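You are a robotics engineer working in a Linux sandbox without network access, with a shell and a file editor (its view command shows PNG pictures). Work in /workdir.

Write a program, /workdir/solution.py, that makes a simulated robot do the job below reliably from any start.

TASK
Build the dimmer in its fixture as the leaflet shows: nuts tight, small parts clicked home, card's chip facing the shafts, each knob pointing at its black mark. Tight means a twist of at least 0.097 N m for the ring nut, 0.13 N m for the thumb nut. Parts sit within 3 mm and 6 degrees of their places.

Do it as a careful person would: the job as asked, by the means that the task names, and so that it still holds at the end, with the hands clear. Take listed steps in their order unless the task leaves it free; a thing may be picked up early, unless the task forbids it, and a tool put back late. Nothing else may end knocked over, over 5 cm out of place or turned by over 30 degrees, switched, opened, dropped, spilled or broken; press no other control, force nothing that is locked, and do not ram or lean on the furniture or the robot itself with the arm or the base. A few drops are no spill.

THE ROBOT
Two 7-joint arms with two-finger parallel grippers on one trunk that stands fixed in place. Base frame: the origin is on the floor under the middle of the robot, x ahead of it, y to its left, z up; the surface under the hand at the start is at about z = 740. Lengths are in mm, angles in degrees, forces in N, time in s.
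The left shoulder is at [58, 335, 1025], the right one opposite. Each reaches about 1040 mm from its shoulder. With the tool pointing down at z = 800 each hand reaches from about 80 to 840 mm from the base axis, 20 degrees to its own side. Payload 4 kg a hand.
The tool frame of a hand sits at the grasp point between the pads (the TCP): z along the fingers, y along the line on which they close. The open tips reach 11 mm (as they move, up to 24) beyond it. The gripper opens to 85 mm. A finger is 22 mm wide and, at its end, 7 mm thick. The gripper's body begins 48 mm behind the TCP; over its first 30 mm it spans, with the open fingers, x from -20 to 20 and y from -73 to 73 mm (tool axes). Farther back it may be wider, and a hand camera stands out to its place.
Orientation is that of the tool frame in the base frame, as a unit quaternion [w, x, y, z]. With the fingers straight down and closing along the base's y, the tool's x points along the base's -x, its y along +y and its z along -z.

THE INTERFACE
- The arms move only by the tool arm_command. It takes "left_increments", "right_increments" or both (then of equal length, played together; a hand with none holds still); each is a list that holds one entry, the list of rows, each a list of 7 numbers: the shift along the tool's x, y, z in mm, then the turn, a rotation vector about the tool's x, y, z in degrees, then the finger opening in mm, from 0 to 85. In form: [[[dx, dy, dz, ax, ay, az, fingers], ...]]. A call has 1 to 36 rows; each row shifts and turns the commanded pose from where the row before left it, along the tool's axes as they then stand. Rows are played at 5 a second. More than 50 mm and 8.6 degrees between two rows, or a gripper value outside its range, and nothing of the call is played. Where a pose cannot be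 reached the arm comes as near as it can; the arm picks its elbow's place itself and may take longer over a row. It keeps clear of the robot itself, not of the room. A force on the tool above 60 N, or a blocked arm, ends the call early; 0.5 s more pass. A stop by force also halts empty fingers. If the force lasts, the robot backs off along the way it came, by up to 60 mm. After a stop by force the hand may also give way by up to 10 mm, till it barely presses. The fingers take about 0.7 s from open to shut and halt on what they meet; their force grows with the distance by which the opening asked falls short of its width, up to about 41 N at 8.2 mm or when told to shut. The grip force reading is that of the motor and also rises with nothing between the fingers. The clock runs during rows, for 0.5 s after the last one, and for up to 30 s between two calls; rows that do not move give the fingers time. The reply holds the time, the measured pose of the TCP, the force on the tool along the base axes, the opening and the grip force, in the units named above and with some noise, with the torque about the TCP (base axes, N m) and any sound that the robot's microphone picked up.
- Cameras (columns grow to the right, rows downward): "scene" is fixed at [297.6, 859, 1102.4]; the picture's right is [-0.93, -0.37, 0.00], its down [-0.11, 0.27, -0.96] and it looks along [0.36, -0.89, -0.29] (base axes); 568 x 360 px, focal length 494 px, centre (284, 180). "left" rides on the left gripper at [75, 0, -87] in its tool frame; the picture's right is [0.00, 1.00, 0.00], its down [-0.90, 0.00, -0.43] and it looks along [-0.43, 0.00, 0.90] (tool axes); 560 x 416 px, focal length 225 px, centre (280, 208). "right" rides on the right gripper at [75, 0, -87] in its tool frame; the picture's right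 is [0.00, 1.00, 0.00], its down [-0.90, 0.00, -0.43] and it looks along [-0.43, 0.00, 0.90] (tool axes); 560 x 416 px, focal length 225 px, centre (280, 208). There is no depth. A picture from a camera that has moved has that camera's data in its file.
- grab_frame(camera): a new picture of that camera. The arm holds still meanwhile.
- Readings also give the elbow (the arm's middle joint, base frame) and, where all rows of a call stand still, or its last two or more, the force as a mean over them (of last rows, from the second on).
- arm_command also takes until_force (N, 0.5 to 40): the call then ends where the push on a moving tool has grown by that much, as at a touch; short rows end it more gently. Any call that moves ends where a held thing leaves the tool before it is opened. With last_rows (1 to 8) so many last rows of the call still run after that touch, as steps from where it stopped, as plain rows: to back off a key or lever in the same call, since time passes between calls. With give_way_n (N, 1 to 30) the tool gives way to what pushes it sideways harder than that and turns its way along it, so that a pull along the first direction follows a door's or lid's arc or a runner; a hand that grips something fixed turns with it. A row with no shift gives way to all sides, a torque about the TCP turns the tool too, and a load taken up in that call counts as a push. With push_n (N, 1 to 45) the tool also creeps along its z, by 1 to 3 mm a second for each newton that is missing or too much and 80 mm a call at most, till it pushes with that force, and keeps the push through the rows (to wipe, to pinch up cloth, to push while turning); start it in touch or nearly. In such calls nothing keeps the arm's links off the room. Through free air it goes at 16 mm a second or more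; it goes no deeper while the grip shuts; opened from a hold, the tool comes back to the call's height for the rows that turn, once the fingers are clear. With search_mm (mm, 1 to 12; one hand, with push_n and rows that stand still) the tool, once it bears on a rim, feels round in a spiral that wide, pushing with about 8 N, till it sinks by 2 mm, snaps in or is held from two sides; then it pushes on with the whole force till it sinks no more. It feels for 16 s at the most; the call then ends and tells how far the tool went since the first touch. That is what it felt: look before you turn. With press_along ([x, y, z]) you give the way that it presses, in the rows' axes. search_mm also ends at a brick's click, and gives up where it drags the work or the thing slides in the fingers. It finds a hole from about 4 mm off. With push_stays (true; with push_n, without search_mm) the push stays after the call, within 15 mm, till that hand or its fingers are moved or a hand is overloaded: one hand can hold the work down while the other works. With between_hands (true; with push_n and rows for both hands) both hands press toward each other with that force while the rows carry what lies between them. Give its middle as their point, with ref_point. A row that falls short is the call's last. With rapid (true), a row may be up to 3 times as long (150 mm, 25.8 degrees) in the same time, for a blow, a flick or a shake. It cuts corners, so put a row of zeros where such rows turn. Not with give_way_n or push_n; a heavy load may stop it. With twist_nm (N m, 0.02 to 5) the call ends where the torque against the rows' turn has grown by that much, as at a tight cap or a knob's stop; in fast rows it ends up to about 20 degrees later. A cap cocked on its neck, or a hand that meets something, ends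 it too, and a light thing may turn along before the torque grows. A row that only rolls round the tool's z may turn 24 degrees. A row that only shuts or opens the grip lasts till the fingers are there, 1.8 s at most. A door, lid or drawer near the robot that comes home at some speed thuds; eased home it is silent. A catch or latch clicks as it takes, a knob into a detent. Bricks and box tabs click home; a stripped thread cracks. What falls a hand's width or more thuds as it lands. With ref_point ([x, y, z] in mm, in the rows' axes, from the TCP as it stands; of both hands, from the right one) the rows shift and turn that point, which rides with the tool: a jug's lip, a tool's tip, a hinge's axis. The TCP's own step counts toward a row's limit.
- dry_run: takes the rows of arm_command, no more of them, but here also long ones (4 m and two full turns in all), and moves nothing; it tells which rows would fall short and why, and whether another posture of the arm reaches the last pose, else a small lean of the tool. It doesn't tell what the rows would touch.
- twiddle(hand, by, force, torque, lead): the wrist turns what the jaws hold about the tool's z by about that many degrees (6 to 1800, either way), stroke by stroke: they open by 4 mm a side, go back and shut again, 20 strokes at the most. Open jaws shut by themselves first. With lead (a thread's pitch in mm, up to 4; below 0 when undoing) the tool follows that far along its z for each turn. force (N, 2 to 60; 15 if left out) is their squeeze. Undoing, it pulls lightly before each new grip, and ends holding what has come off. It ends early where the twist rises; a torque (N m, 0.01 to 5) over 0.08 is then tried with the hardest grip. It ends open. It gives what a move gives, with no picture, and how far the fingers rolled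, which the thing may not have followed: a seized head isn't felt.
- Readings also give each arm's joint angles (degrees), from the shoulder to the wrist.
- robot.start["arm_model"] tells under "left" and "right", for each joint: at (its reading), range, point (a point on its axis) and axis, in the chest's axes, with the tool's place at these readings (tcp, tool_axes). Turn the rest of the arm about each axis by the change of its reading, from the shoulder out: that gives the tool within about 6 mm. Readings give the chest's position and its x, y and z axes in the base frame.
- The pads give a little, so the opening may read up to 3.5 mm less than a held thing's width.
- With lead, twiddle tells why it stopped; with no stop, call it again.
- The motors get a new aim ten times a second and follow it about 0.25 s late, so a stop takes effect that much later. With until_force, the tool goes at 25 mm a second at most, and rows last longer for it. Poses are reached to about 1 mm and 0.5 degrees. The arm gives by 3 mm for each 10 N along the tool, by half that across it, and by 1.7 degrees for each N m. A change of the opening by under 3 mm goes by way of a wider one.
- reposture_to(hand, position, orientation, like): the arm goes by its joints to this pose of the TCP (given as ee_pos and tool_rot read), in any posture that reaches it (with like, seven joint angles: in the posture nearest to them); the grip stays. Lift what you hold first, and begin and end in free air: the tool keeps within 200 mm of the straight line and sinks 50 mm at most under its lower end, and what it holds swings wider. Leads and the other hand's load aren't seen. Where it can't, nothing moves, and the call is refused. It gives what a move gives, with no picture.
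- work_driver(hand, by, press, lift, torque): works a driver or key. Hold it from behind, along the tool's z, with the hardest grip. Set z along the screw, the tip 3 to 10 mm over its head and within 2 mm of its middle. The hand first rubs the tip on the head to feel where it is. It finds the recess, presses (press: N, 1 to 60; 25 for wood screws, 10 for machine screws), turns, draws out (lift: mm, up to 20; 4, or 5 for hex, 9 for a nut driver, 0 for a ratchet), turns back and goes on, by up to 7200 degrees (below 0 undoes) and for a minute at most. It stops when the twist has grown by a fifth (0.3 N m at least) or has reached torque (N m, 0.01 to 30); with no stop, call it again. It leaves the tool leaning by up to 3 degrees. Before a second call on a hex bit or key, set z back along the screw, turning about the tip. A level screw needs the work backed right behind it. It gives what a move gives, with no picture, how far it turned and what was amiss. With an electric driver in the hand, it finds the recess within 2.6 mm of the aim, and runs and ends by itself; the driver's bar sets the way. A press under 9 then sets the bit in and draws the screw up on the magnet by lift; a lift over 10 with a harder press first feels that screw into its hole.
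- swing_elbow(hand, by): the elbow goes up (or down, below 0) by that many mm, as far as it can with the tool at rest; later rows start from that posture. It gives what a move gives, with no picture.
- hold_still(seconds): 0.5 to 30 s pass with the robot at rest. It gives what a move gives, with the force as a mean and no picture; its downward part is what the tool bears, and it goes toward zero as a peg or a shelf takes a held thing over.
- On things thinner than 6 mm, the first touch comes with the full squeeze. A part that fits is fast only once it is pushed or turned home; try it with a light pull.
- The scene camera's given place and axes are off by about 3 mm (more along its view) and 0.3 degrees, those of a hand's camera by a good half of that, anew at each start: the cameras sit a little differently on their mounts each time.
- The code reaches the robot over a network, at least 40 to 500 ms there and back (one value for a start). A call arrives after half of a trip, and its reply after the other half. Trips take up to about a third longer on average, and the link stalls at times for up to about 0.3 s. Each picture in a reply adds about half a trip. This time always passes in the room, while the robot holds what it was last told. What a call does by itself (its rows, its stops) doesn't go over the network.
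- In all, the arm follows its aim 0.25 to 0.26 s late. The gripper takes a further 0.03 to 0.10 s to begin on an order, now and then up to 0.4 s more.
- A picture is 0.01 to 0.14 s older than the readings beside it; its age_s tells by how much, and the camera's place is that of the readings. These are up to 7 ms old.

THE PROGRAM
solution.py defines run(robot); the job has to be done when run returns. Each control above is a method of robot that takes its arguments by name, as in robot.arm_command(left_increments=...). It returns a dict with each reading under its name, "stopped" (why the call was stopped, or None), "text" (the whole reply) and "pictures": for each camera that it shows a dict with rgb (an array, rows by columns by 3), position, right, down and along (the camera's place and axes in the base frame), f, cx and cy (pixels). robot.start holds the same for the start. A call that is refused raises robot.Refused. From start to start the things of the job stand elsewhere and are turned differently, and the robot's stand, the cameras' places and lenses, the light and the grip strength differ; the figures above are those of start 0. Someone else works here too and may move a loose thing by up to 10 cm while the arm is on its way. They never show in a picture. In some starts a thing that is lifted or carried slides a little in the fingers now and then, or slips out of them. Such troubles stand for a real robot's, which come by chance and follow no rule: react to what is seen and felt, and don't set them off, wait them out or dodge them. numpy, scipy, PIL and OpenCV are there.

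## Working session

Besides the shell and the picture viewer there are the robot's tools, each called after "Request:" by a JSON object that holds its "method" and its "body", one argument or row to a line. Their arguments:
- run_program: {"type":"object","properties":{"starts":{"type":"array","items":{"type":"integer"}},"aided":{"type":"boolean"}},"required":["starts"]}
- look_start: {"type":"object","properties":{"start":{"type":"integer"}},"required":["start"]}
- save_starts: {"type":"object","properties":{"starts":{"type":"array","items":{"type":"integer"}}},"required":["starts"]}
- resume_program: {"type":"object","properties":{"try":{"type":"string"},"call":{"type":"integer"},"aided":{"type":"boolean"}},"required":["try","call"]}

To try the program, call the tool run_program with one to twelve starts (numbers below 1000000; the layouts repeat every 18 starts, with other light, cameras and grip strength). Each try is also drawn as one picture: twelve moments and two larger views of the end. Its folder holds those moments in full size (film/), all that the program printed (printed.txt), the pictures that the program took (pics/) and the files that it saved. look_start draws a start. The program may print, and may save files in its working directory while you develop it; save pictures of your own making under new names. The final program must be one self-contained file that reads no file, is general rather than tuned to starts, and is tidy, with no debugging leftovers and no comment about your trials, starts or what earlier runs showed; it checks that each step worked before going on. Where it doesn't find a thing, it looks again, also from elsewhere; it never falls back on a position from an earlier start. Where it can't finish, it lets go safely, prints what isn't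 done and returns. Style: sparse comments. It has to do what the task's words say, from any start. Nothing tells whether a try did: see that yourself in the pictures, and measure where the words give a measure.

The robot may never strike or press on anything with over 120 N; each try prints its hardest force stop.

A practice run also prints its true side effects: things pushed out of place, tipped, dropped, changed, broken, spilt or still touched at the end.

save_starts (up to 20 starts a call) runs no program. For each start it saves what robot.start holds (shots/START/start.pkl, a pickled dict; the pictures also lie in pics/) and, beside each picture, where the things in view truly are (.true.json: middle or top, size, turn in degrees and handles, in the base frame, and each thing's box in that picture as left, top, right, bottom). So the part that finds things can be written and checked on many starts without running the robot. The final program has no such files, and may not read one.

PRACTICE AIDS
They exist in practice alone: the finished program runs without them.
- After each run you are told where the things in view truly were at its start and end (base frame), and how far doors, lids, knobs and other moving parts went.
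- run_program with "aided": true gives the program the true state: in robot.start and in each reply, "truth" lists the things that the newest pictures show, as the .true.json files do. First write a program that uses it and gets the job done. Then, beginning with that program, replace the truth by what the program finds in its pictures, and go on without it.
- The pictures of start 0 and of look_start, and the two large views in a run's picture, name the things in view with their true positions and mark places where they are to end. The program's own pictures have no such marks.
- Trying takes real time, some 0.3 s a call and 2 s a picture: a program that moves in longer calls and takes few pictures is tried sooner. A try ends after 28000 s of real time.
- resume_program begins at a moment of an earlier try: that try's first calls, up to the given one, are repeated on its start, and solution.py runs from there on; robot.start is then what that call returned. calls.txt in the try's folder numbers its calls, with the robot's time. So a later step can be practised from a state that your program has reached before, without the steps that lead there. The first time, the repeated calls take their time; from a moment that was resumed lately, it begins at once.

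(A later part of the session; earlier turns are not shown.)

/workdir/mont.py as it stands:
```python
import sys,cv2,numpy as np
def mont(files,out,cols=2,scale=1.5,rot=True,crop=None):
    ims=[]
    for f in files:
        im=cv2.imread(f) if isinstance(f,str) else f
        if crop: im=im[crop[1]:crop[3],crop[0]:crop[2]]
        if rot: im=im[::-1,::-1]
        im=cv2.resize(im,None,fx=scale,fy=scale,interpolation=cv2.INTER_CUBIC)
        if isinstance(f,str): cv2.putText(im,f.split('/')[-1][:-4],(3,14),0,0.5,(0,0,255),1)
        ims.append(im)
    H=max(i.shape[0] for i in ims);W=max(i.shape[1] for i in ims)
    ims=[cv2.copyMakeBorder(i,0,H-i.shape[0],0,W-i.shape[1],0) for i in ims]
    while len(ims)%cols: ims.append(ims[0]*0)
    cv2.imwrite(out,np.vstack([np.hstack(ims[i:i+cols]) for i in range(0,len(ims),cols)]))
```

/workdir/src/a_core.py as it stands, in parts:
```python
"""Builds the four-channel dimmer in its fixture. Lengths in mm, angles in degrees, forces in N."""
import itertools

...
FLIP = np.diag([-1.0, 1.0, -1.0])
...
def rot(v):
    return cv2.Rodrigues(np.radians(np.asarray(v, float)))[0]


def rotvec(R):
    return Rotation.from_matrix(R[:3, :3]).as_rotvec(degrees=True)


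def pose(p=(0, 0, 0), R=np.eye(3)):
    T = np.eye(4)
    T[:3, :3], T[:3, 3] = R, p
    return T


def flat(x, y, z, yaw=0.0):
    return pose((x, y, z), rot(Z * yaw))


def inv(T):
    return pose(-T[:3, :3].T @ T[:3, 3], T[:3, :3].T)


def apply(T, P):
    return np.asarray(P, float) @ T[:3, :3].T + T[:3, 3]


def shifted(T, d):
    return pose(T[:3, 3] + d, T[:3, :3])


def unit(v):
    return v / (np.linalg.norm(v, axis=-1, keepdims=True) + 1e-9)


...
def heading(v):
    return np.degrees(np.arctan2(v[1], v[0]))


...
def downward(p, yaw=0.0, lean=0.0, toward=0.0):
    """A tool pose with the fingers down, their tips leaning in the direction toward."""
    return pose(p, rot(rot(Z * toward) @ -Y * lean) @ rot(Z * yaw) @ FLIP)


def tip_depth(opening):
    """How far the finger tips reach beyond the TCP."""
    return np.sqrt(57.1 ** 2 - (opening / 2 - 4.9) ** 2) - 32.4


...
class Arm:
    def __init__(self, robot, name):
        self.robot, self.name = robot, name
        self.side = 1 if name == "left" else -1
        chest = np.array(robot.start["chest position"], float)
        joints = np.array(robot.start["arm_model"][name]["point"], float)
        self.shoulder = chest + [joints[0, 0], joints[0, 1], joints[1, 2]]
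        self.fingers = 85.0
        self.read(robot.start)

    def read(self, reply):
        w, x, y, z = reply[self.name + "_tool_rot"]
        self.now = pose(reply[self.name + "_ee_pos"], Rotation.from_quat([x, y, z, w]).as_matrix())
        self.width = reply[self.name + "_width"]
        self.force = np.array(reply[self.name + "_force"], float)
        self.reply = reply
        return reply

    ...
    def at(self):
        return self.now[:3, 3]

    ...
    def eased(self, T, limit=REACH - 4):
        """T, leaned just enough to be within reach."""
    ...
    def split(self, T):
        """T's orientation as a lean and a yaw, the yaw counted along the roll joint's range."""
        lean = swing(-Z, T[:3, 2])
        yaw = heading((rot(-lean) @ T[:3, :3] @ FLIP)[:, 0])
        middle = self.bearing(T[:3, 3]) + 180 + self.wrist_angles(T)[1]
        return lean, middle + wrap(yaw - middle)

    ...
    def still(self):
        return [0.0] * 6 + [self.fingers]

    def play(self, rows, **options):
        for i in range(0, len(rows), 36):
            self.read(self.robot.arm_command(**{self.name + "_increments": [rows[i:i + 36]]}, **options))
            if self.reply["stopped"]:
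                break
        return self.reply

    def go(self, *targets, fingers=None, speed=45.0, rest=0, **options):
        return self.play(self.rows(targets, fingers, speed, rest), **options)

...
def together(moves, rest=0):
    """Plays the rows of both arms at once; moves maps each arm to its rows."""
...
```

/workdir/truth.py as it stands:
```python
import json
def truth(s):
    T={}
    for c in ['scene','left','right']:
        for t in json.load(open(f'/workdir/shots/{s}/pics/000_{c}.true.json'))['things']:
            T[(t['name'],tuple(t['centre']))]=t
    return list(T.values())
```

View /workdir/v/a.png

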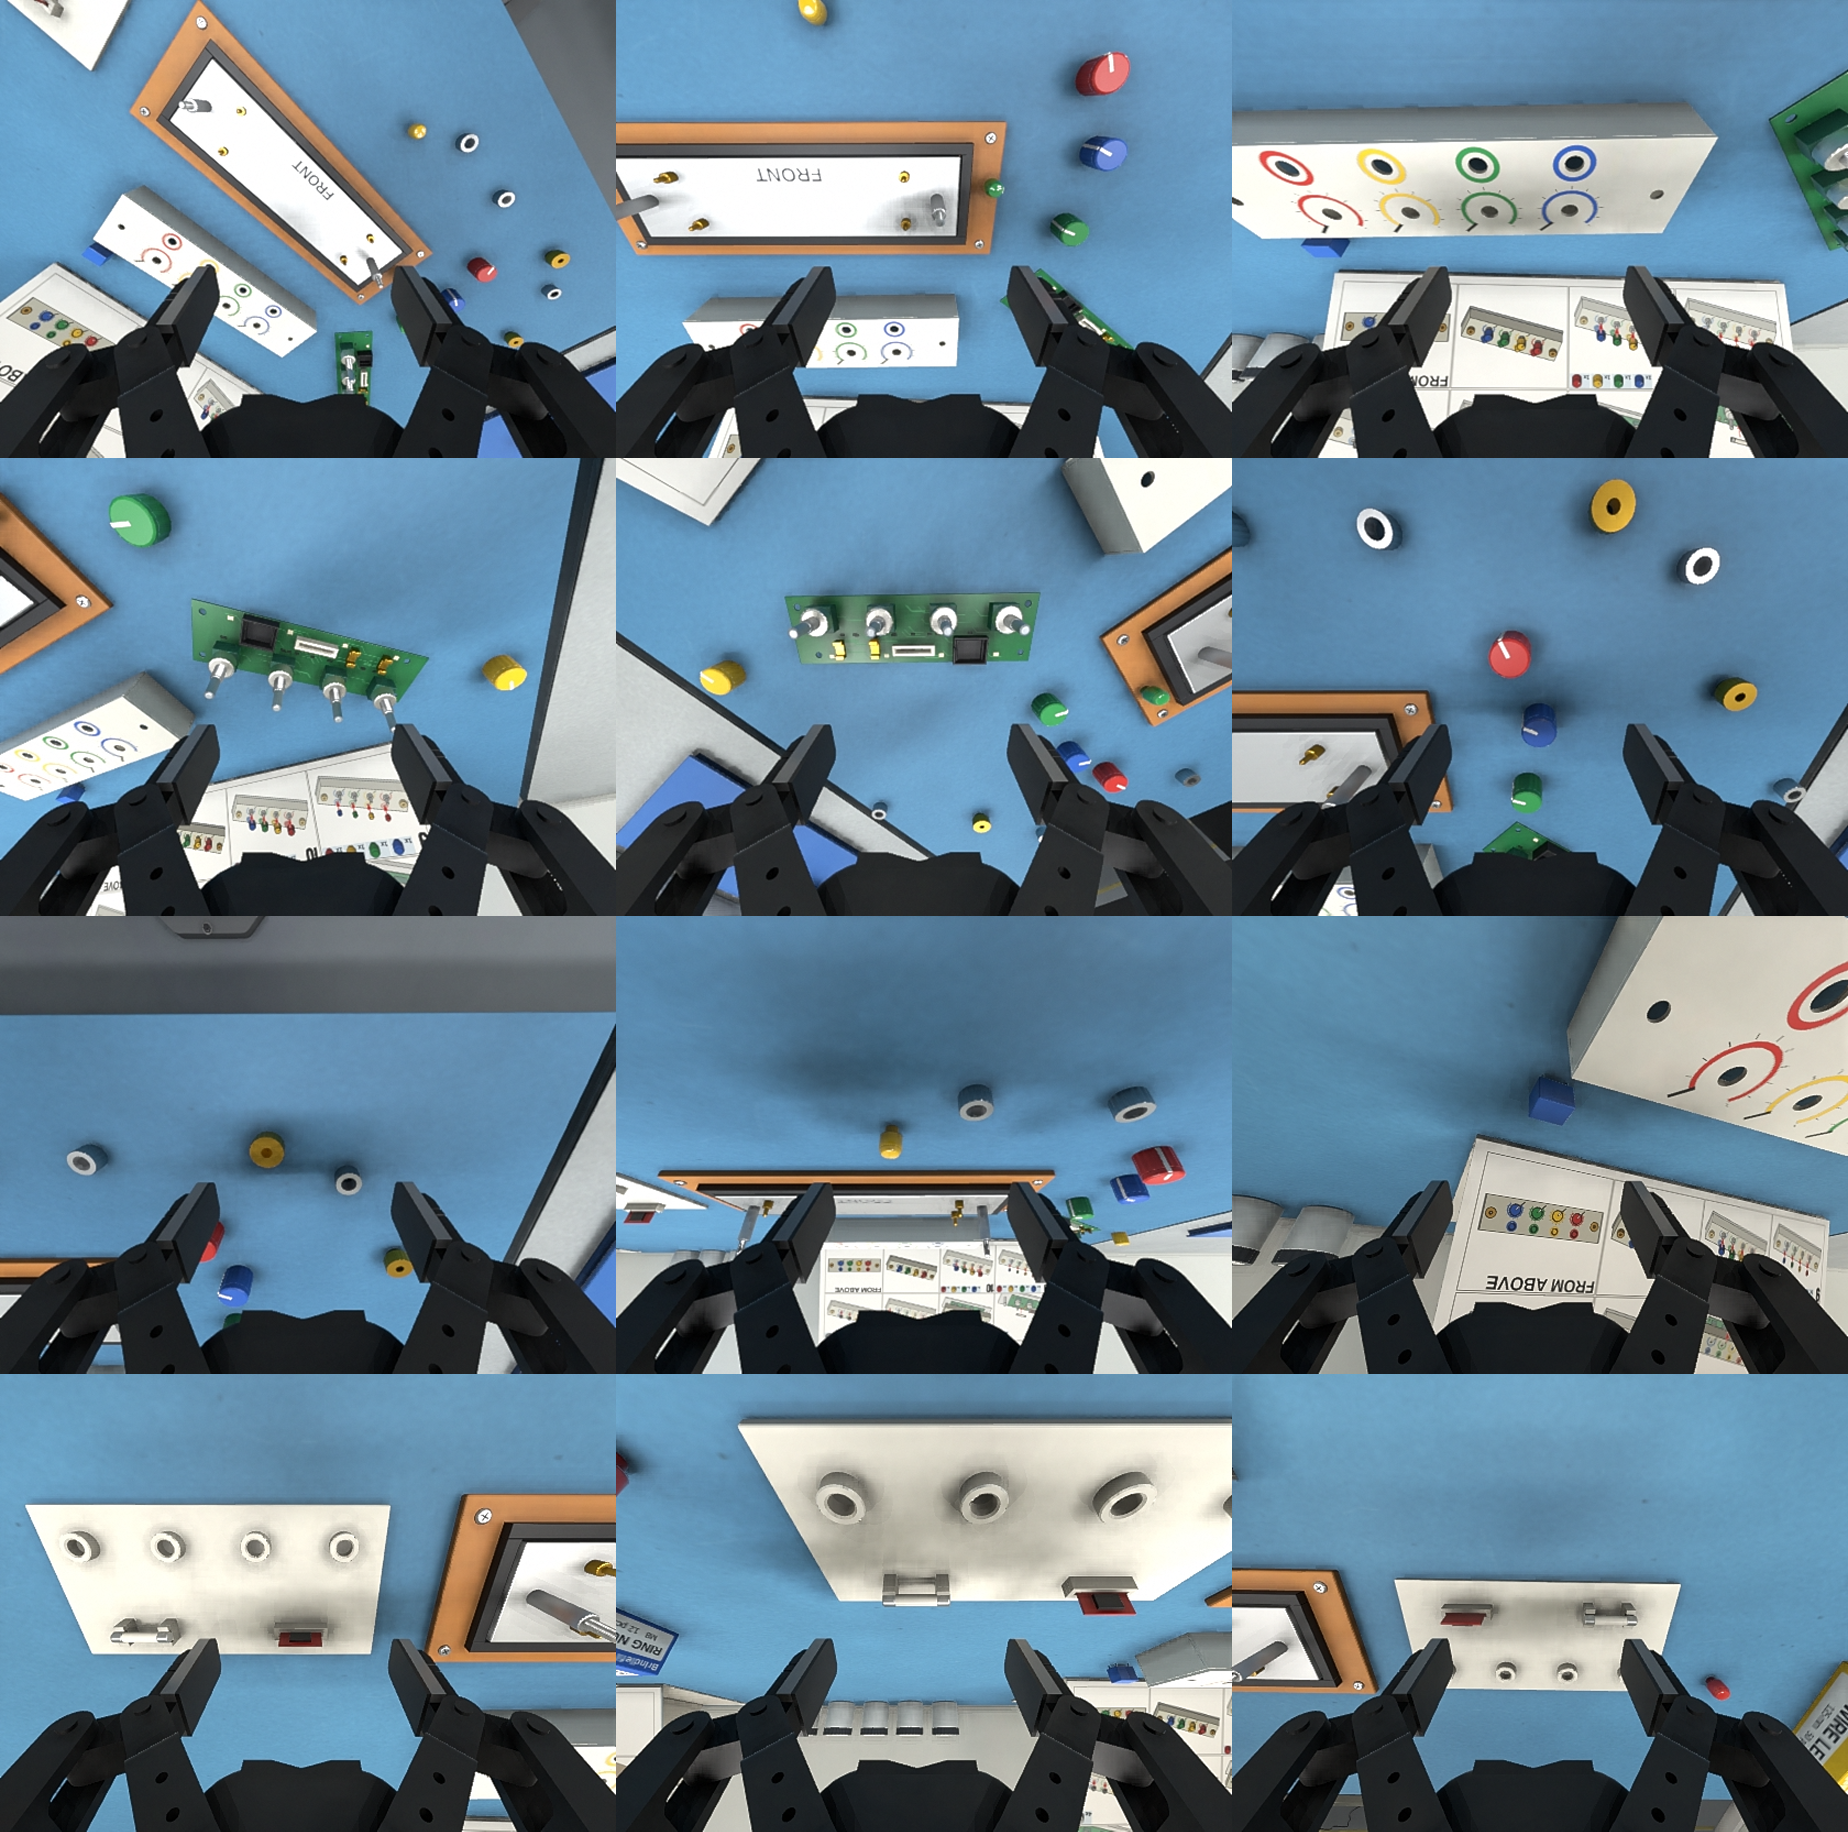

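```bash
cd /workdir && cat > src/b_shapes.py <<'EOF'


# ---------------------------------------------------------------- shapes

class Shape:
    """Edges to look for, and the boxes and upright cylinders that hide them or stand in the way."""

    def __init__(self, step=2.0):
        self.step = step
        self.points, self.tangents, self.radii = np.zeros((0, 3)), np.zeros((0, 3)), np.zeros(0)
        self.boxes, self.cylinders = np.zeros((0, 6)), np.zeros((0, 5))

    def edge(self, points, tangents, radius=0.0):
        self.points = np.vstack([self.points, points])
        self.tangents = np.vstack([self.tangents, np.broadcast_to(tangents, points.shape)])
        self.radii = np.append(self.radii, np.broadcast_to(radius, len(points)))
        return self

    def line(self, a, b, radius=0.0):
        a, b = np.array(a, float), np.array(b, float)
        n = int(np.clip(np.linalg.norm(b - a) / self.step - 1, 1, 24))
        return self.edge(np.linspace(a, b, n + 2)[1:-1], unit(b - a), radius)

    def rod(self, a, b, radius):
        return self.line(a, b, radius).line(a, b, -radius)

    def frame(self, x, y, hx, hy, z):
        for s in (-1, 1):
            self.line((x + s * hx, y - hy, z), (x + s * hx, y + hy, z))
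            self.line((x - hx, y + s * hy, z), (x + hx, y + s * hy, z))
        return self

    def circle(self, x, y, z, r, span=180):
        n = int(max(8, np.radians(2 * span) * r / self.step))
        a = np.radians(span * ((2 * np.arange(n) + 1) / n - 1))
        out = np.stack([np.cos(a), np.sin(a), 0 * a], 1)
        return self.edge((x, y, z) + r * out, np.cross(Z, out))

    def box(self, x, y, hx, hy, z0, z1, edges="top"):
        self.boxes = np.vstack([self.boxes, [x, y, (z0 + z1) / 2, hx, hy, (z1 - z0) / 2]])
        if "top" in edges:
            self.frame(x, y, hx, hy, z1)
        if "foot" in edges:
            self.frame(x, y, hx, hy, z0)
        if "sides" in edges:
            for a, b in itertools.product((-hx, hx), (-hy, hy)):
                self.line((x + a, y + b, z0), (x + a, y + b, z1))
        return self

    def cylinder(self, x, y, r, z0, z1, edges="top sides"):
        self.cylinders = np.vstack([self.cylinders, [x, y, (z0 + z1) / 2, r, (z1 - z0) / 2]])
        if "top" in edges:
            self.circle(x, y, z1, r)
        if "foot" in edges:
            self.circle(x, y, z0, r)
        if "sides" in edges:
            self.rod((x, y, z0), (x, y, z1), r)
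        return self

    def outline(self, eye):
        """The edge points, those of round sides moved out to where the eye sees them."""
        return self.points + unit(np.cross(self.tangents, self.points - eye)) * self.radii[:, None]

    def hides(self, eye, P, margin=-0.35):
        D = eye - P
        D = np.where(abs(D) < 1e-6, 1e-6, D)[:, None]
        off = self.boxes[:, :3] - P[:, None]
        half = np.maximum(self.boxes[:, 3:] + margin, 0.05)
        a, b = (off - half) / D, (off + half) / D
        hit = (np.maximum(np.minimum(a, b).max(2), 0) < np.minimum(np.maximum(a, b).min(2), 1)).any(1)
        off = self.cylinders[:, :3] - P[:, None]
        r, half = self.cylinders[:, 3] + margin, self.cylinders[:, 4] + margin
        dd, od = (D[..., :2] ** 2).sum(2), (off * D)[..., :2].sum(2)
        chord = np.sqrt(np.maximum(od * od - dd * ((off[..., :2] ** 2).sum(2) - r * r), 0))
        a, b = (off[..., 2] - half) / D[..., 2], (off[..., 2] + half) / D[..., 2]
        enter = np.maximum(np.maximum((od - chord) / dd, np.minimum(a, b)), 0)
        return hit | (enter < np.minimum((od + chord) / dd, np.maximum(a, b))).any(1)

    def distance(self, P):
        """From each point to the nearest solid; below 0 inside."""
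        out = abs(P[:, None] - self.boxes[:, :3]) - self.boxes[:, 3:]
        off = P[:, None] - self.cylinders[:, :3]
        rim = np.stack([np.hypot(off[..., 0], off[..., 1]), abs(off[..., 2])], 2) - self.cylinders[:, 3:]
        return np.hstack([np.linalg.norm(np.maximum(d, 0), axis=2) + np.minimum(d.max(2), 0)
                          for d in (out, rim)]).min(1)

    @functools.cached_property
    def skin(self):
        """Points along the rims and corners of the solids."""
        rims = Shape(3.0)
        for x, y, z, hx, hy, hz in self.boxes:
            rims.box(x, y, hx, hy, z - hz, z + hz, "top foot sides")
            rims.edge((x, y, z) + CORNERS * (hx, hy, hz), Z)
        for x, y, z, r, hz in self.cylinders:
            rims.cylinder(x, y, r, z - hz, z + hz, "top foot")
        return rims.points

    @functools.cached_property
    def radius(self):
        return np.linalg.norm(self.skin[:, :2], axis=1).max()


CORNERS = np.array(list(itertools.product((-1.0, 1.0), repeat=3)))


@functools.lru_cache(maxsize=None)
def gripper(opening):
    """The hand in its tool frame."""
    shape, half, tip = Shape(), opening / 2, tip_depth(opening)
    for s in (-1, 1):
        shape.box(0, s * (half + 3.5), 11, 3.5, tip - 38, tip, "")
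        shape.box(0, s * (half + 7), 11, 7, tip - 38, tip - 24, "")
        shape.box(0, s * (half + 14), 18, 14, tip - 56, tip - 38, "")
    shape.box(0, 0, 20, 52 + half / 2, -80, tip - 56, "")
    return shape.box(0, 0, 42, 60, -200, -78, "").box(70, 0, 28, 25, -120, -90, "")


CHANNELS = {"red": 60.0, "yellow": 20.0, "green": -20.0, "blue": -60.0}
SHAFT_X, LENS_X, STUD_Y = -10.0, 18.0, 100.0
PINS = ((17, 78), (-17, 78), (17, -70), (-17, -78))


def fixture_shape():
    shape = Shape(5.0).box(0, 0, 49.5, 144.3, 0, 6).box(0, 0, 37.7, 123.5, 6, 12).box(0, 0, 28.8, 114.6, 12, 14)
    for x, y in itertools.product((-40, 40), (-135, 135)):
        shape.circle(x, y, 7.4, 3)
    for x, y in PINS:
        shape.cylinder(x, y, 3.4, 14, 20).cylinder(x, y, 1.6, 20, 27, "")
    for y in (-STUD_Y, STUD_Y):
        shape.cylinder(0, y, 4.25, 14, 42).cylinder(0, y, 2.0, 42, 57, "")
    return shape


def board_shape():
    shape = Shape(3.5).box(0, 0, 24, 85, 0, 1.6)
    for x, y in PINS:
        shape.circle(x, y, 1.6, 2)
    for y in CHANNELS.values():
        shape.box(SHAFT_X, y, 8.3, 8.3, 1.6, 13, "").cylinder(SHAFT_X, y, 8.25, 13, 21.8, "top")
        shape.cylinder(SHAFT_X, y, 3.8, 21.8, 35.5, "sides").cylinder(SHAFT_X, y, 3, 35.5, 49)
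    shape.box(13, 40, 10.3, 12.5, 1.6, 8.5).box(13, 0, 3.8, 15, 1.6, 8.4).frame(13, 0, 1.5, 12.8, 8.4)
    return shape.box(13, -28, 6, 3, 1.6, 9, "").box(13, -52, 6, 3, 1.6, 9, "")


def cover_shape():
    shape = Shape(4.0).box(0, 0, 29, 113, 0, 30, "top foot sides")
    for y in CHANNELS.values():
        shape.circle(SHAFT_X, y, 30, 4.2).circle(SHAFT_X, y, 30, 11.75, 125).circle(SHAFT_X, y, 30, 13.8, 125)
        shape.circle(LENS_X, y, 30, 3.9).circle(LENS_X, y, 30, 6.6).circle(LENS_X, y, 30, 8.9)
    return shape.circle(0, STUD_Y, 30, 3).circle(0, -STUD_Y, 30, 3)


def tray_shape():
    shape = Shape(3.0).box(0, 0, 45, 90, 0, 4).box(25, 45, 3.8, 15, 4, 11)
    for y in (-67.5, -22.5, 22.5, 67.5):
        shape.cylinder(-25, y, 7.2, 4, 9.5, "top").circle(-25, y, 9.5, 4.1)
    return shape.box(25, -33, 6, 3, 4, 15, "").box(25, -57, 6, 3, 4, 15, "")


FIXTURE, BOARD, COVER, TRAY = fixture_shape(), board_shape(), cover_shape(), tray_shape()
RELAY = Shape().box(0, 0, 7.5, 9.5, 3, 18, "top foot sides")
CARD = Shape().box(0, 0, 0.8, 12, 0, 19, "top sides")
FUSE = Shape().box(0, 0, 3, 16, -3, 3, "").rod((0, -16, 0), (0, 16, 0), 3)
THUMB_NUT = Shape().cylinder(0, 0, 8.7, 4, 12, "top foot sides").cylinder(0, 0, 5, 0, 4, "").circle(0, 0, 12, 2.7)
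RING_NUT = Shape(1.5).cylinder(0, 0, 7.3, 0, 9, "top foot sides").circle(0, 0, 9, 4.1)
LENS = Shape(1.5).cylinder(0, 0, 6, 6, 15, "foot sides").cylinder(0, 0, 3.3, 0, 6, "foot sides")
KNOB = Shape().cylinder(0, 0, 10.2, 0, 18, "top foot sides")
EOF
cat > src/c_vision.py <<'EOF'


# ---------------------------------------------------------------- pictures

def camera_pose(picture):
    u, _, vt = np.linalg.svd(np.stack([picture["right"], picture["down"], picture["along"]], 1))
    return pose(picture["position"], u @ vt)


class Eye:
    """A hand's camera: its given mount, and how it truly sits and magnifies."""

    def __init__(self, picture, tool):
        self.mounts = [inv(tool) @ camera_pose(picture)]
        self.errors = np.zeros(7)

    @property
    def mount(self):
        turns = [rotvec(inv(self.mounts[0]) @ T) for T in self.mounts]
        return pose(np.median([T[:3, 3] for T in self.mounts], 0), self.mounts[0][:3, :3] @ rot(np.median(turns, 0)))


class View:
    def __init__(self, eye, picture, opening):
        self.eye, self.rgb, self.opening = eye, picture["rgb"], opening
        self.given, self.given_f = camera_pose(picture), picture["f"]
        self.centre = np.array([picture["cx"], picture["cy"]]) - 0.5
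        self.tool = self.given @ inv(eye.mount)
        self.size = np.array(self.rgb.shape[1::-1])

    @property
    def camera(self):
        return self.given @ pose(self.eye.errors[:3], rot(self.eye.errors[3:6]))

    @property
    def f(self):
        return self.given_f * (1 + self.eye.errors[6] / 100)

    @functools.cached_property
    def smooth(self):
        return cv2.GaussianBlur(self.rgb.astype(np.float32), (0, 0), 0.6)

    @functools.cached_property
    def edges(self):
        """For eight directions, how clearly an edge runs across it at each pixel."""
        gx, gy = (cv2.Sobel(self.smooth, cv2.CV_32F, k, 1 - k, scale=1 / 8) for k in (1, 0))
        xx, xy, yy = (gx * gx).sum(2), (gx * gy).sum(2), (gy * gy).sum(2)
        steep = [np.sqrt(np.maximum(xx * np.cos(a) ** 2 + xy * np.sin(2 * a) + yy * np.sin(a) ** 2, 0))
                 for a in np.arange(8) * np.pi / 8]
        return np.stack([cv2.GaussianBlur(np.maximum(steep[k] - steep[k - 4], 0) / (steep[k] + 8), (0, 0), 0.8)
                         for k in range(8)]).astype(np.float16)

    def project(self, P):
        Q = apply(inv(self.camera), P)
        return self.centre + self.f * Q[..., :2] / np.maximum(Q[..., 2:], 1)

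    def meets(self, pixels, z):
        """Where the rays through these pixels reach the height z."""
        q = (np.asarray(pixels, float) - self.centre) / self.f
        rays = np.concatenate([q, np.ones(q.shape[:-1] + (1,))], -1) @ self.camera[:3, :3].T
        return self.camera[:3, 3] + rays * (z - self.camera[2, 3]) / np.minimum(rays[..., 2:], -1e-3)

    def shows(self, P, others=(), margin=0.7):
        """Which points lie in the picture, hidden neither by the hand nor by the other things."""
        u, eye = self.project(P), self.camera[:3, 3]
        ok = ((u > 4) & (u < self.size - 5)).all(1)
        for shape, T, grown in [(gripper(round(self.opening)), self.tool, margin)] + [(*o, -0.35) for o in others]:
            ok &= ~shape.hides(apply(inv(T), eye), apply(inv(T), P), grown)
        return ok

    def visible(self, shape, T, others=()):
        """The shape's edge points in sight, their pixels and the edges' normals in the picture."""
        P = apply(T, shape.outline(apply(inv(T), self.camera[:3, 3])))
        ok = self.shows(P, [(shape, T), *others])
        P, u = P[ok], self.project(P[ok])
        along = unit(self.project(P + 0.1 * shape.tangents[ok] @ T[:3, :3].T) - u)
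        return P, u, along[:, ::-1] * (-1, 1)

    def match(self, shape, T, reach, others=()):
        """For each edge point: how it moves the edge in the picture, how far off the found edge is, its weight."""
        P, u, normal = self.visible(shape, T, others)
        if not len(P):
            return P, P, np.zeros(0), np.zeros(0)
        s = np.arange(-reach - 1, reach + 1.01, 0.25)
        profile = 0
        for k in (-1, 0, 1):
            q = ((u + k * normal[:, ::-1] * (1, -1))[:, None] + s[:, None] * normal[:, None]).astype(np.float32)
            profile = profile + cv2.remap(self.smooth, q[..., 0], q[..., 1], cv2.INTER_CUBIC,
                                          borderMode=cv2.BORDER_REPLICATE) / 3
        steep, s = np.linalg.norm(profile[:, 4:] - profile[:, :-4], axis=2), s[3:-3]
        a, b, c = steep[:, :-2], steep[:, 1:-1], steep[:, 2:]
        score = b * ((b >= a) & (b > c)) * np.exp(-0.85 * (s / reach) ** 2)
        best = np.arange(len(P)), score.argmax(1)
        off = s[best[1]] + 0.125 * (a - c)[best] / np.minimum((a - 2 * b + c)[best], -1e-6)
        weight = np.clip((b[best] - 3) / 17, 0, 1) * (score[best] > 0)
        slope = np.stack([((self.project(P + 0.01 * axis) - u) * normal).sum(1) * 100 for axis in (X, Y, Z)], 1)
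        return P, slope, np.clip(off, -reach, reach), weight


def motion_rows(frame, P, slope):
    """How shifts and turns in this frame move the edges."""
    P, slope = apply(inv(frame), P), slope @ frame[:3, :3]
    return np.hstack([slope, np.radians(np.cross(P, slope))])


def robust_step(J, off, weight, x, loose, reach):
    prior, step = 0.25 / (np.asarray(loose, float) + 1e-4) ** 2, np.zeros(len(x))
    for k in range(8):
        w = weight / (1 + ((J @ step - off) / (reach * (0.6 if k < 2 else 0.25))) ** 2)
        step = np.linalg.solve(J.T @ (J * w[:, None]) + np.diag(prior), J.T @ (w * off) - prior * x)
    return step


def support(shape, T, views, others=()):
    """The share of the edge points in sight that lie on an edge, and their number."""
    found = [view.match(shape, T, 2.0, others)[2:] for view in views]
    off, weight = map(np.concatenate, zip(*found))
    return (np.minimum(3 * weight, 1) * np.exp(-off ** 2)).sum() / (len(off) + 4), len(off)


STANDING = (20, 20, 0, 0, 0, 20)


def fit(shape, T, views, loose=STANDING, reaches=(3, 2.5, 2, 1.5, 1.5), frame=None, others=(), start=None):
    """Moves the shape onto the pictures' edges; loose tells how freely it may shift and turn in the frame."""
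    frame = T if frame is None else frame
    first = np.eye(4) if start is None else inv(frame) @ start @ inv(T) @ frame
    x = np.concatenate([first[:3, 3], rotvec(first)])
    for reach in reaches:
        moved = frame @ pose(x[:3], rot(x[3:]))
        P, slope, off, weight = map(np.concatenate, zip(*[view.match(shape, moved @ inv(frame) @ T, reach, others)
                                                          for view in views]))
        x += robust_step(motion_rows(pose(moved[:3, 3], frame[:3, :3]), P, slope), off, weight, x, loose, reach)
    return frame @ pose(x[:3], rot(x[3:])) @ inv(frame) @ T


def grid(span, step, axes=(X, Y)):
    ticks = np.arange(-int(span / step), int(span / step) + 1) * step
    return np.array(list(itertools.product(ticks, repeat=len(axes)))) @ np.array(axes)


def sweep(shape, poses, shifts, views, others=()):
    """The shifted pose whose edges the pictures show best, and its score."""
    best = -1.0, poses[0]
    for T in poses:
        total, count = np.zeros(len(shifts)), 4
        for view in views:
            P, _, normal = view.visible(shape, T, others)
            thin = len(P) // 250 + 1
            u = np.rint(view.project(P[::thin] + shifts[:, None])).astype(int).clip(0, view.size - 1)
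            way = np.rint(heading(normal[::thin].T) / 22.5).astype(int) % 8
            total += thin * view.edges[way, u[..., 1], u[..., 0]].sum(1, dtype=np.float32)
            count += len(P)
        if total.max() / count > best[0]:
            best = total.max() / count, shifted(T, shifts[total.argmax()])
    return best[1], best[0]


def turned(T, angles):
    return [pose(T[:3, 3], rot(Z * a) @ T[:3, :3]) for a in angles]


def calibrate(eye, T, views, others=()):
    """Finds the camera's errors and the fixture's pose together, from views on all sides of it."""
    first, x = T, np.concatenate([np.zeros(6), eye.errors])
    loose = (10, 10, 3, 0.05, 0.05, 3, 2, 2, 2, 0.4, 0.4, 0.4, 1)
    for reach in (5, 4, 3, 3, 2, 2, 1.5, 1.5, 1.5):
        rows = []
        for view in views:
            P, slope, off, weight = view.match(FIXTURE, T, reach, others)
            Q = apply(inv(view.camera), P)
            zoom = ((slope @ view.camera[:3, :2]) * Q[:, :2]).sum(1) / 100
            rows.append((np.column_stack([motion_rows(T, P, slope), -motion_rows(view.camera, P, slope), zoom]),
                         off, weight))
        x += robust_step(*map(np.concatenate, zip(*rows)), x, loose, reach)
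        T, eye.errors = first @ pose(x[:3], rot(x[3:6])), x[6:].copy()
    return T
EOF
sed -i 's/^import itertools/import functools\nimport itertools/' src/a_core.py
cat > lib.py <<'EOF'
"""dev: loads src into one namespace + drawing"""
import glob,pickle,os,sys,time
for _f in sorted(glob.glob('/workdir/src/[a-y]*.py')): exec(compile(open(_f).read(),_f,'exec'))
from mont import mont
np.set_printoptions(precision=2,suppress=True,linewidth=160)
def draw(view,items,size=420,pad=12,box=None,others=(),plain=False):
    V=[view.visible(s,T,others) for s,T in items]
    u=np.vstack([v[1] for v in V]); n=np.vstack([v[2] for v in V])
    if box is None:
        uu=u if len(u) else np.vstack([view.project(apply(T,s.points)) for s,T in items])
        lo=uu.min(0)-pad; hi=uu.max(0)+pad
    else: lo,hi=np.array(box[:2],float),np.array(box[2:],float)
    s=size/max(hi-lo); W,H=((hi-lo)*s).astype(int)
    im=cv2.warpAffine(np.ascontiguousarray(view.rgb[...,::-1]),np.array([[s,0,-lo[0]*s],[0,s,-lo[1]*s]]),(int(W),int(H)),flags=cv2.INTER_CUBIC)
    if not plain:
      for a,b in zip((u-lo)*s,n[:,::-1]*(1,-1)): cv2.line(im,tuple(((a-1.5*b)*8).astype(int)),tuple(((a+1.5*b)*8).astype(int)),(255,0,255),1,cv2.LINE_AA,3)
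    return im
def label(im,t):
    im=np.ascontiguousarray(im); cv2.putText(im,str(t),(3,13),0,.45,(0,0,0),3); cv2.putText(im,str(t),(3,13),0,.45,(255,255,255),1); return im
def show(ims,cols=4,out='v/a.png'): mont(ims,'/workdir/'+out,cols=cols,scale=1,rot=False)
def six(T): return np.concatenate([T[:3,3],rotvec(T)])
EOF
cat > t1.py <<'EOF'
from lib import *
from truth import truth
for s in (0,1,2,3,5,6,9,11,13,14,16,17):
    L=pickle.load(open(f'runs/005_start{s}/log.pkl','rb'))
    c=[t for t in truth(s) if t['name']=='red driver card'][0]['centre']; F=flat(c[0]-24,c[1]+225,740)
    for h in ('left','right'):
        ls=[l for l in L if l['h']==h]
        eye=Eye(ls[0]['pic'],ls[0]['now']); eye.mounts=[inv(l['now'])@camera_pose(l['pic']) for l in ls]
        V=[View(eye,l['pic'],l['w']) for l in ls if l['tag']=='cal']
        t0=time.time()
        T,sc=sweep(FIXTURE,turned(shifted(F,(6,-7,0)),(-2,0,2)),grid(14,1.5),V)
        T=calibrate(eye,T,V)
        per=np.array([six(inv(T)@fit(FIXTURE,T,[v],(5,5,5,0,0,5),(2,1.5)))[:3] for v in V])
        print(s,h[0],six(inv(F)@T),eye.errors,round(sc,2),np.round(support(FIXTURE,T,V),2),abs(per).max(0),round(time.time()-t0,1))
EOF
python t1.py
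```

```text
0 l [-0.7   0.17  0.42  0.    0.06  0.09] [ 1.49 -0.09 -0.5  -0.13  0.04  0.07  0.37] 0.57 [   0.89 1118.  ] [0.01 0.05 0.09] 1.2
0 r [-0.03  0.59 -0.75  0.05  0.06 -0.14] [ 1.52 -0.04 -2.47  0.1   0.03  0.03  0.33] 0.52 [0. 0.] [0. 0. 0.] 1.0
1 l [-0.44  0.12 -0.25 -0.05  0.02  0.06] [ 0.44 -2.51  0.6  -0.09 -0.01 -0.13 -0.15] 0.47 [   0.88 1136.  ] [0.04 0.71 0.87] 0.8
1 r [ 0.03  0.51  0.44 -0.01  0.03 -0.06] [ 0.95 -0.61  2.83 -0.17 -0.12  0.15  0.2 ] 0.49 [   0.9 1113. ] [0.04 0.33 0.32] 0.8
2 l [ 0.79  0.25  0.07  0.08 -0.01  0.01] [-0.57  0.46  0.69 -0.19  0.11  0.14  0.12] 0.55 [   0.88 1115.  ] [0.06 0.04 0.11] 0.8
2 r [-0.28 -0.87 -0.3   0.1   0.02 -0.09] [-0.04 -0.04 -2.95 -0.27 -0.    0.11  1.07] 0.46 [0. 0.] [0. 0. 0.] 0.7
3 l [-0.09  0.45  0.48  0.03  0.04 -0.02] [ 1.28 -0.03  0.41 -0.16  0.25  0.34  0.37] 0.46 [   0.9 1117. ] [0.07 0.13 0.16] 0.8
3 r [ 0.69 -0.2  -0.92  0.   -0.02 -0.2 ] [-0.46 -1.43  2.53  0.06 -0.24  0.32 -0.04] 0.49 [   0.87 1121.  ] [0.13 0.54 0.45] 0.9
5 l [-0.18 -0.59  0.68  0.01  0.04  0.08] [ 0.06  1.05 -1.44  0.05  0.17 -0.   -0.39] 0.59 [0. 0.] [0. 0. 0.] 0.9
5 r [-0.87  0.05 -0.15 -0.04  0.03  0.15] [ 0.54 -0.17  0.6  -0.01  0.21 -0.1   0.47] 0.56 [   0.91 1116.  ] [0.03 0.34 0.34] 1.0
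6 l [-0.42 -1.73  0.34  0.02  0.   -0.1 ] [-0.67 -0.3  -1.62 -0.04 -0.13  0.03  0.47] 0.59 [  0.83 847.  ] [0.07 0.16 0.14] 0.9
6 r [-0.6  -0.33 -0.91 -0.03  0.02  0.02] [-0.49  0.25  2.07 -0.   -0.01  0.19  0.75] 0.47 [   0.9 1114. ] [0.03 0.06 0.06] 0.9
9 l [ 0.29  1.47  0.04 -0.08  0.01  0.16] [-0.3  -0.49  0.63 -0.37  0.23 -0.05 -0.85] 0.46 [   0.62 1116.  ] [1.48 1.9  1.6 ] 0.7
9 r [ 1.11 -0.07 -0.61  0.05  0.03 -0.08] [-0.2  -0.43 -1.21 -0.06 -0.17 -0.01  0.35] 0.62 [   0.91 1133.  ] [0.02 0.16 0.12] 0.8
11 l [-0.51  0.37  0.41  0.04  0.04  0.05] [ 0.04  0.44 -1.62  0.08 -0.02  0.11 -0.07] 0.59 [0. 0.] [0. 0. 0.] 0.7
11 r [ 0.33 -0.05 -0.39  0.03  0.03  0.03] [-0.95 -0.68 -2.07 -0.13 -0.03 -0.1   0.43] 0.55 [   0.88 1139.  ] [0.07 0.08 0.24] 0.8
13 l [-0.83 -0.56  0.07  0.04  0.08  0.03] [ 0.68 -0.07 -0.34 -0.21  0.03 -0.04  1.18] 0.5 [   0.9 1116. ] [0.08 0.7  0.59] 0.7
13 r [-1.19  0.51 -0.23  0.01  0.05 -0.04] [ 1.46 -0.18 -0.6  -0.17 -0.03 -0.02  0.59] 0.54 [   0.9 1113. ] [0.03 0.1  0.14] 0.7
14 l [ 0.67  0.46 -0.04  0.12  0.05  0.07] [-0.47  0.11  0.02 -0.12  0.04 -0.15  0.38] 0.59 [   0.89 1118.  ] [0.04 0.58 0.29] 0.7
14 r [ 0.13 -0.71  0.32  0.09  0.03  0.1 ] [-1.71 -0.07 -1.24 -0.25 -0.07  0.01  0.08] 0.48 [   0.89 1120.  ] [0.14 0.53 0.63] 0.8
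16 l [-0.38 -0.44  0.11  0.03  0.05  0.11] [ 0.07 -1.91 -0.08 -0.13 -0.06 -0.11  0.22] 0.53 [   0.9 1122. ] [0.05 0.49 0.58] 0.7
16 r [-0.85  0.27 -0.61  0.02  0.07  0.03] [-1.5  -2.15 -1.76  0.06  0.2  -0.09  0.3 ] 0.46 [   0.9 1140. ] [0.03 0.34 0.16] 0.7
17 l [-0.31 -0.72  0.85 -0.05  0.   -0.01] [-0.46  1.24  0.17  0.06  0.13 -0.03 -1.83] 0.56 [   0.86 1124.  ] [0.21 0.5  0.62] 0.7
17 r [-0.75 -0.2  -0.06 -0.05  0.03  0.  ] [ 0.04 -0.36 -1.64  0.02  0.04 -0.15 -0.31] 0.54 [   0.89 1140.  ] [0.01 0.06 0.06] 0.7
```

```bash
cd /workdir && python - <<'EOF'
import re
s=open('src/b_shapes.py').read()
s=s.replace('''    return shape.box(0, 0, 42, 60, -200, -78, "").box(70, 0, 28, 25, -120, -90, "")''','''    return shape.box(0, 0, 42, 60, -200, -78, "").box(70, 0, 28, 25, -120, -97, "")''')
open('src/b_shapes.py','w').write(s)
EOF
sed -i 's/(5,5,5,0,0,5)/(5,5,0,0,0,5)/' t1.py; python t1.py
```

```text
0 l [-0.7   0.17  0.42  0.    0.06  0.09] [ 1.49 -0.09 -0.5  -0.13  0.04  0.07  0.37] 0.57 [   0.89 1118.  ] [0.01 0.09 0.  ] 0.9
0 r [-0.    0.59 -0.79  0.05  0.06 -0.16] [ 1.63 -0.13 -3.02  0.07 -0.    0.05  0.62] 0.52 [   0.9 1133. ] [0.06 0.09 0.  ] 0.7
1 l [-0.44  0.12 -0.25 -0.05  0.02  0.06] [ 0.44 -2.51  0.6  -0.09 -0.01 -0.13 -0.15] 0.47 [   0.88 1136.  ] [0.01 0.08 0.  ] 0.7
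1 r [ 0.03  0.51  0.44 -0.01  0.03 -0.06] [ 0.95 -0.61  2.83 -0.17 -0.12  0.15  0.2 ] 0.49 [   0.9 1113. ] [0.02 0.07 0.  ] 0.7
2 l [ 0.79  0.25  0.07  0.08 -0.01  0.01] [-0.57  0.46  0.69 -0.19  0.11  0.14  0.12] 0.55 [   0.88 1115.  ] [0.02 0.05 0.  ] 0.8
2 r [ 0.43 -0.58 -0.1   0.04 -0.    0.04] [ 0.61  2.04 -1.69 -0.01  0.03 -0.02  0.08] 0.46 [   0.9 1129. ] [0.03 0.25 0.  ] 0.8
3 l [-0.09  0.45  0.48  0.03  0.04 -0.02] [ 1.28 -0.03  0.41 -0.16  0.25  0.34  0.37] 0.46 [   0.9 1117. ] [0.07 0.08 0.  ] 0.7
3 r [ 0.69 -0.2  -0.92  0.   -0.02 -0.2 ] [-0.46 -1.43  2.53  0.06 -0.24  0.32 -0.04] 0.49 [   0.87 1121.  ] [0.11 0.24 0.  ] 0.7
5 l [-0.12 -0.57  0.58 -0.02  0.02  0.17] [-0.02  1.03 -2.29  0.05  0.2  -0.09  0.08] 0.59 [   0.87 1130.  ] [0.02 0.21 0.  ] 0.7
5 r [-0.87  0.05 -0.15 -0.04  0.03  0.15] [ 0.54 -0.17  0.6  -0.01  0.21 -0.1   0.47] 0.56 [   0.91 1116.  ] [0.02 0.08 0.  ] 0.9
6 l [-1.09 -1.51 -0.64  0.02  0.   -0.16] [-0.64 -2.13 -3.76 -0.27 -0.09  0.06  1.69] 0.59 [  0.84 845.  ] [0.03 0.13 0.  ] 0.7
6 r [-0.6  -0.33 -0.91 -0.03  0.02  0.02] [-0.49  0.25  2.07 -0.   -0.01  0.19  0.75] 0.47 [   0.9 1114. ] [0.03 0.07 0.  ] 0.8
9 l [0.21 0.54 0.52 0.02 0.02 0.12] [ 2.48  1.43 -2.41  0.05 -0.12 -0.05  0.03] 0.46 [   0.88 1122.  ] [0.12 0.31 0.  ] 0.8
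9 r [ 1.11 -0.07 -0.61  0.05  0.03 -0.08] [-0.2  -0.43 -1.21 -0.06 -0.17 -0.01  0.35] 0.62 [   0.91 1133.  ] [0.02 0.1  0.  ] 0.8
11 l [-0.52  0.38  0.4   0.04  0.05  0.07] [ 0.01  0.24 -2.44  0.02 -0.01  0.1   0.32] 0.59 [   0.89 1125.  ] [0.02 0.09 0.  ] 0.8
11 r [ 0.33 -0.05 -0.39  0.03  0.03  0.03] [-0.95 -0.68 -2.07 -0.13 -0.03 -0.1   0.43] 0.55 [   0.88 1139.  ] [0.03 0.04 0.  ] 0.6
13 l [-0.83 -0.56  0.07  0.04  0.08  0.03] [ 0.68 -0.07 -0.34 -0.21  0.03 -0.04  1.18] 0.5 [   0.9 1116. ] [0.03 0.18 0.  ] 0.8
13 r [-1.19  0.51 -0.23  0.01  0.05 -0.04] [ 1.46 -0.18 -0.6  -0.17 -0.03 -0.02  0.59] 0.54 [   0.9 1113. ] [0.04 0.03 0.  ] 0.7
14 l [ 0.67  0.46 -0.04  0.12  0.05  0.07] [-0.47  0.11  0.02 -0.12  0.04 -0.15  0.38] 0.59 [   0.89 1118.  ] [0.03 0.32 0.  ] 0.7
14 r [ 0.13 -0.71  0.32  0.09  0.03  0.1 ] [-1.71 -0.07 -1.24 -0.25 -0.07  0.01  0.08] 0.48 [   0.89 1120.  ] [0.12 0.12 0.  ] 0.8
16 l [-0.38 -0.44  0.11  0.03  0.05  0.11] [ 0.07 -1.91 -0.08 -0.13 -0.06 -0.11  0.22] 0.53 [   0.9 1122. ] [0.01 0.03 0.  ] 0.8
16 r [-0.85  0.27 -0.61  0.02  0.07  0.03] [-1.5  -2.15 -1.76  0.06  0.2  -0.09  0.3 ] 0.46 [   0.9 1140. ] [0.03 0.19 0.  ] 0.8
17 l [-0.25 -0.73  0.92 -0.08  0.04  0.16] [-0.9   0.64 -3.33 -0.13  0.25 -0.17 -0.14] 0.56 [   0.89 1130.  ] [0.05 0.12 0.  ] 0.8
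17 r [-0.75 -0.2  -0.06 -0.05  0.03  0.  ] [ 0.04 -0.36 -1.64  0.02  0.04 -0.15 -0.31] 0.54 [   0.89 1140.  ] [0.01 0.07 0.  ] 0.8
```

```bash
cd /workdir && cat > src/d_plan.py <<'EOF'


# ---------------------------------------------------------------- grips

@dataclasses.dataclass
class Grip:
    tool: np.ndarray
    width: float
    cost: float


def grips(places, width, low, yaws, pitches=range(-30, 31, 5), cost=0.0):
    """Tool poses in a part's frame whose lowest finger corner is at the height low."""
    found = []
    for (x, y), yaw, pitch in itertools.product(places, yaws, pitches):
        R = rot(Z * yaw) @ FLIP @ rot(Y * pitch)
        tip = np.array([x, y, low + 11 * abs(R[2, 0])]) + R[:, 0] * 10 * R[2, 0]
        found.append(Grip(pose(tip - tip_depth(width) * R[:, 2], R), width, cost + abs(pitch) / 5))
    return found


def clearance(P, others, enough=8.0):
    """The least distance from the points to these things, up to enough."""
    least = enough
    for shape, T in others:
        Q = apply(inv(T), P)
        Q = Q[((Q > shape.skin.min(0) - enough) & (Q < shape.skin.max(0) + enough)).all(1)]
        if len(Q):
            least = min(least, shape.distance(Q).min())
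    return least
EOF
sed -i 's/^import functools/import dataclasses\nimport functools/' src/a_core.py
cat > build.py <<'EOF'
import glob,sys
# python build.py [dev files...]  -> solution.py ; without arguments the final program
src=''.join(open(f).read() for f in sorted(glob.glob('/workdir/src/[a-y]*.py')))
if len(sys.argv)>1: src+='\n'+open('/workdir/src/z_dev.py').read()+''.join('\n'+open(f).read() for f in sys.argv[1:])
open('/workdir/solution.py','w').write(src); compile(src,'solution.py','exec')
EOF
mv src/z_collect.py old_collect.py
cat > src/z_dev.py <<'EOF'
import pickle as _pk, os as _os, time as _tm
np.set_printoptions(precision=2, suppress=True, linewidth=200)
_out = open('out.txt', 'w')
def say(*a): print(*a, file=_out, flush=True)
def six(T): return np.concatenate([T[:3, 3], rotvec(T)])
class Recorder:
    def __init__(s, robot, n=0):
        s.robot, s.start, s.Refused, s.n, s.pics = robot, robot.start, robot.Refused, n, 0
        s.file = open('calls.pkl', 'wb'); _pk.dump(('start', {}, robot.start), s.file); s.file.flush(); s.truth = {}
    def __getattr__(s, name):
        def call(**kw):
            try: r = getattr(s.robot, name)(**kw)
            except s.Refused as e:
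                say('   REFUSED', name, e); _pk.dump((name, kw, str(e)), s.file); raise
            s.n += 1
            keep = dict(r)
            if r.get('pictures'): keep['pictures'] = {c: {**p, 'rgb': cv2.imencode('.png', p['rgb'][..., ::-1])[1]} for c, p in r['pictures'].items()}
            _pk.dump((name, kw, keep), s.file); s.file.flush()
            opt = ' '.join(f'{k[0]}{len(v[0])}' if k.endswith('increments') else f'{k}={v}' for k, v in kw.items() if k not in ('position', 'orientation'))
            line = f'   #{s.n} {name[:3]} {opt}'
            if name == 'grab_frame': line += f' pic{s.pics}'; s.pics += 1
            hands = [h for h in ('left', 'right') if h + '_increments' in kw or kw.get('hand') == h]
            if 't' in r:
                line += f" t={r['t']}"
                for h in hands if len(hands) == 1 else []: line += f" {r[h+'_ee_pos']} F{r[h+'_force']} w{r[h+'_width']} g{r[h+'_grasp_force']}"
            if r.get('stopped'): line += ' STOP ' + str(r['stopped'])
            extra = [l for l in r.get('text', '').split('\n') if l.strip() and not l.startswith(('left_', 'right_', 't:', 'chest', 'left ', 'right '))]
            if name != 'grab_frame' and extra: line += ' | ' + ' | '.join(extra)
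            say(line)
            return r
        return call
EOF
cat > e1.py <<'EOF'
def look(arm):
    r=arm.robot.grab_frame(camera=arm.name); p=r['pictures'][arm.name]; arm.truth=r.get('truth')
    arm.eye.mounts.append(inv(arm.now)@camera_pose(p))
    return View(arm.eye,p,arm.width)
def settle(arm,T,tol=.35,tries=4,**kw):
    for i in range(tries):
        arm.go(T,rest=2,**kw); e=six(inv(T)@arm.now); say('      err',e)
        if np.linalg.norm(e[:2])<tol and abs(e[2])<2*tol and np.linalg.norm(e[3:])<.5: break
def park(arm,F): return downward((F[0,3]-120,F[1,3]+400*arm.side,900),arm.side*170)
def save(rb,arms,**st):
    _pk.dump(dict(st,n=rb.n,start={k:rb.start[k] for k in ('arm_model','chest position')},arms={a.name:(a.eye.mounts,a.eye.errors,a.fixture,a.fingers) for a in arms}),open(f'state{rb.n}.pkl','wb')); say('SAVED',rb.n)
def load(robot,path):
    st=_pk.load(open(path,'rb')); robot.start.update({k:v for k,v in st['start'].items() if k not in robot.start}); rb=Recorder(robot,st['n']); arms=[]
    for h in ('left','right'):
        a=Arm(rb,h); a.eye=Eye.__new__(Eye); a.eye.mounts,a.eye.errors,a.fixture,a.fingers=st['arms'][h]; arms.append(a)
    return rb,arms[0],arms[1],st
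def setup(robot):
    rb=Recorder(robot); L,R=Arm(rb,'left'),Arm(rb,'right'); tr={}
    def note(T):
        for t in T or []:
            if t['name'] not in tr: tr[t['name']]=[]
            if all(np.hypot(*(np.array(t['centre'][:2])-q[:2,3]))>5 for q in tr[t['name']]): tr[t['name']].append(flat(*t['centre'][:2],t['foot_top_z'][0],t['yaw']+90))
    note(robot.start['truth'])
    c=tr['red driver card'][0][:3,3]; F=flat(c[0]-24,c[1]+225,740); fx,fy=F[:2,3]
    for a in (L,R): a.eye=Eye(robot.start['pictures'][a.name],a.now)
    together({a:a.rows([a.eased(downward((fx-50,fy+215*a.side,900),a.side*10))]) for a in (L,R)},rest=2)
    for a in (L,R): look(a); note(a.truth)
    for a,b in ((R,L),(L,R)):
        s=a.side; V=[]
        for i,G in enumerate([downward((fx+30,fy+50*s,835),0,30),downward((fx+20,fy+50*s,850),0,0),downward((fx-10,fy+40*s,850),s*90,0),downward((fx-30,fy+50*s,850),s*179,12)]):
            G=a.eased(G)
            if i==0: together({a:a.rows([G]),b:b.rows([park(b,F)])},rest=2)
            else: a.go(G,rest=2)
            V.append(look(a)); note(a.truth)
        T,sc=sweep(FIXTURE,turned(F,(-2,0,2)),grid(6,1.5),V); a.fixture=calibrate(a.eye,T,V); say(a.name,six(a.fixture),a.eye.errors,support(FIXTURE,a.fixture,V))
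    return rb,L,R,tr
def hover(arm,shape,T,G,opening,up=45,others=()):
    H=shifted(T@G.tool,Z*up); top=max(arm.at[2],850)
    arm.go(pose((*arm.at[:2],top),arm.now[:3,:3]),pose((*H[:2,3],max(top-20,H[2,3])),H[:3,:3]),H,fingers=opening,rest=3)
    v=look(arm); T0=T
    T,sc=sweep(shape,turned(T,(-2,0,2)),grid(5,.8),[v],others); T=fit(shape,T,[v],others=others)
    say('hover',six(inv(T0)@T),round(sc,2),support(shape,T,[v],others)); return T
def take(arm,shape,T,G,squeeze=9,up=45):
    W=T@G.tool
    settle(arm,shifted(W,Z*8),.5); settle(arm,W,.5,2)
    arm.fingers=max(G.width-squeeze,0); arm.play([arm.still()]*3)
    held=inv(arm.now)@T; say('took',arm.width,six(inv(W)@arm.now))
    return held
def inhand(arm,shape,held,loose,others=()):
    v=look(arm); T=fit(shape,v.tool@held,[v],loose,frame=shifted(v.tool,v.tool[:3,2]*18),others=others)
    h2=inv(v.tool)@T; say('inhand',h2[:3,3]-held[:3,3],rotvec(h2@inv(held)),support(shape,T,[v]),'tool',six(inv(arm.now)@v.tool)); return h2,v
EOF
cat > e2.py <<'EOF'
def run(robot):
    rb,L,R,tr=setup(robot); save(rb,(L,R),tr=tr)
    a=L; G=grips([(-10,-20)],16.5,13.5,[180],[0])[0]
    B=hover(a,BOARD,tr['dimmer board'][0],G,30,55)
    held=take(a,BOARD,B,G)
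    a.go(shifted(a.now,Z*80),speed=20,rest=2); h2,v=inhand(a,BOARD,held,(3,3,3,3,3,3))
    goal=a.fixture@flat(0,0,20)
    a.go(shifted(goal@inv(held),Z*60),speed=30); settle(a,shifted(goal@inv(held),Z*22),.5)
    held,v=inhand(a,BOARD,held,(3,3,3,3,3,3))
    F=fit(FIXTURE,a.fixture,[v],(2,2,0,0,0,1),others=[(BOARD,v.tool@held)]); say('fix',six(inv(a.fixture)@F))
    save(rb,(L,R),tr=tr,held=held)
    settle(a,shifted(goal@inv(held),Z*9),.3)
    a.go(shifted(goal@inv(held),-Z*3),speed=3,until_force=6); say('down',six(inv(goal)@a.now@held))
    a.play([a.still()]*3); say('down',six(inv(goal)@a.now@held))
    look(a)
    a.fingers=28; a.play([a.still()]*2); a.go(shifted(a.now,Z*60),rest=2); v=look(a)
    T=fit(BOARD,goal,[v],(3,3,3,3,3,3)); say('placed',six(inv(goal)@T),support(BOARD,T,[v]),[t for t in a.truth if 'board' in t['name']])
    save(rb,(L,R),tr=tr)
    say(a.reply['text'])
EOF
python build.py e1.py e2.py
```

```text
(no output)
```

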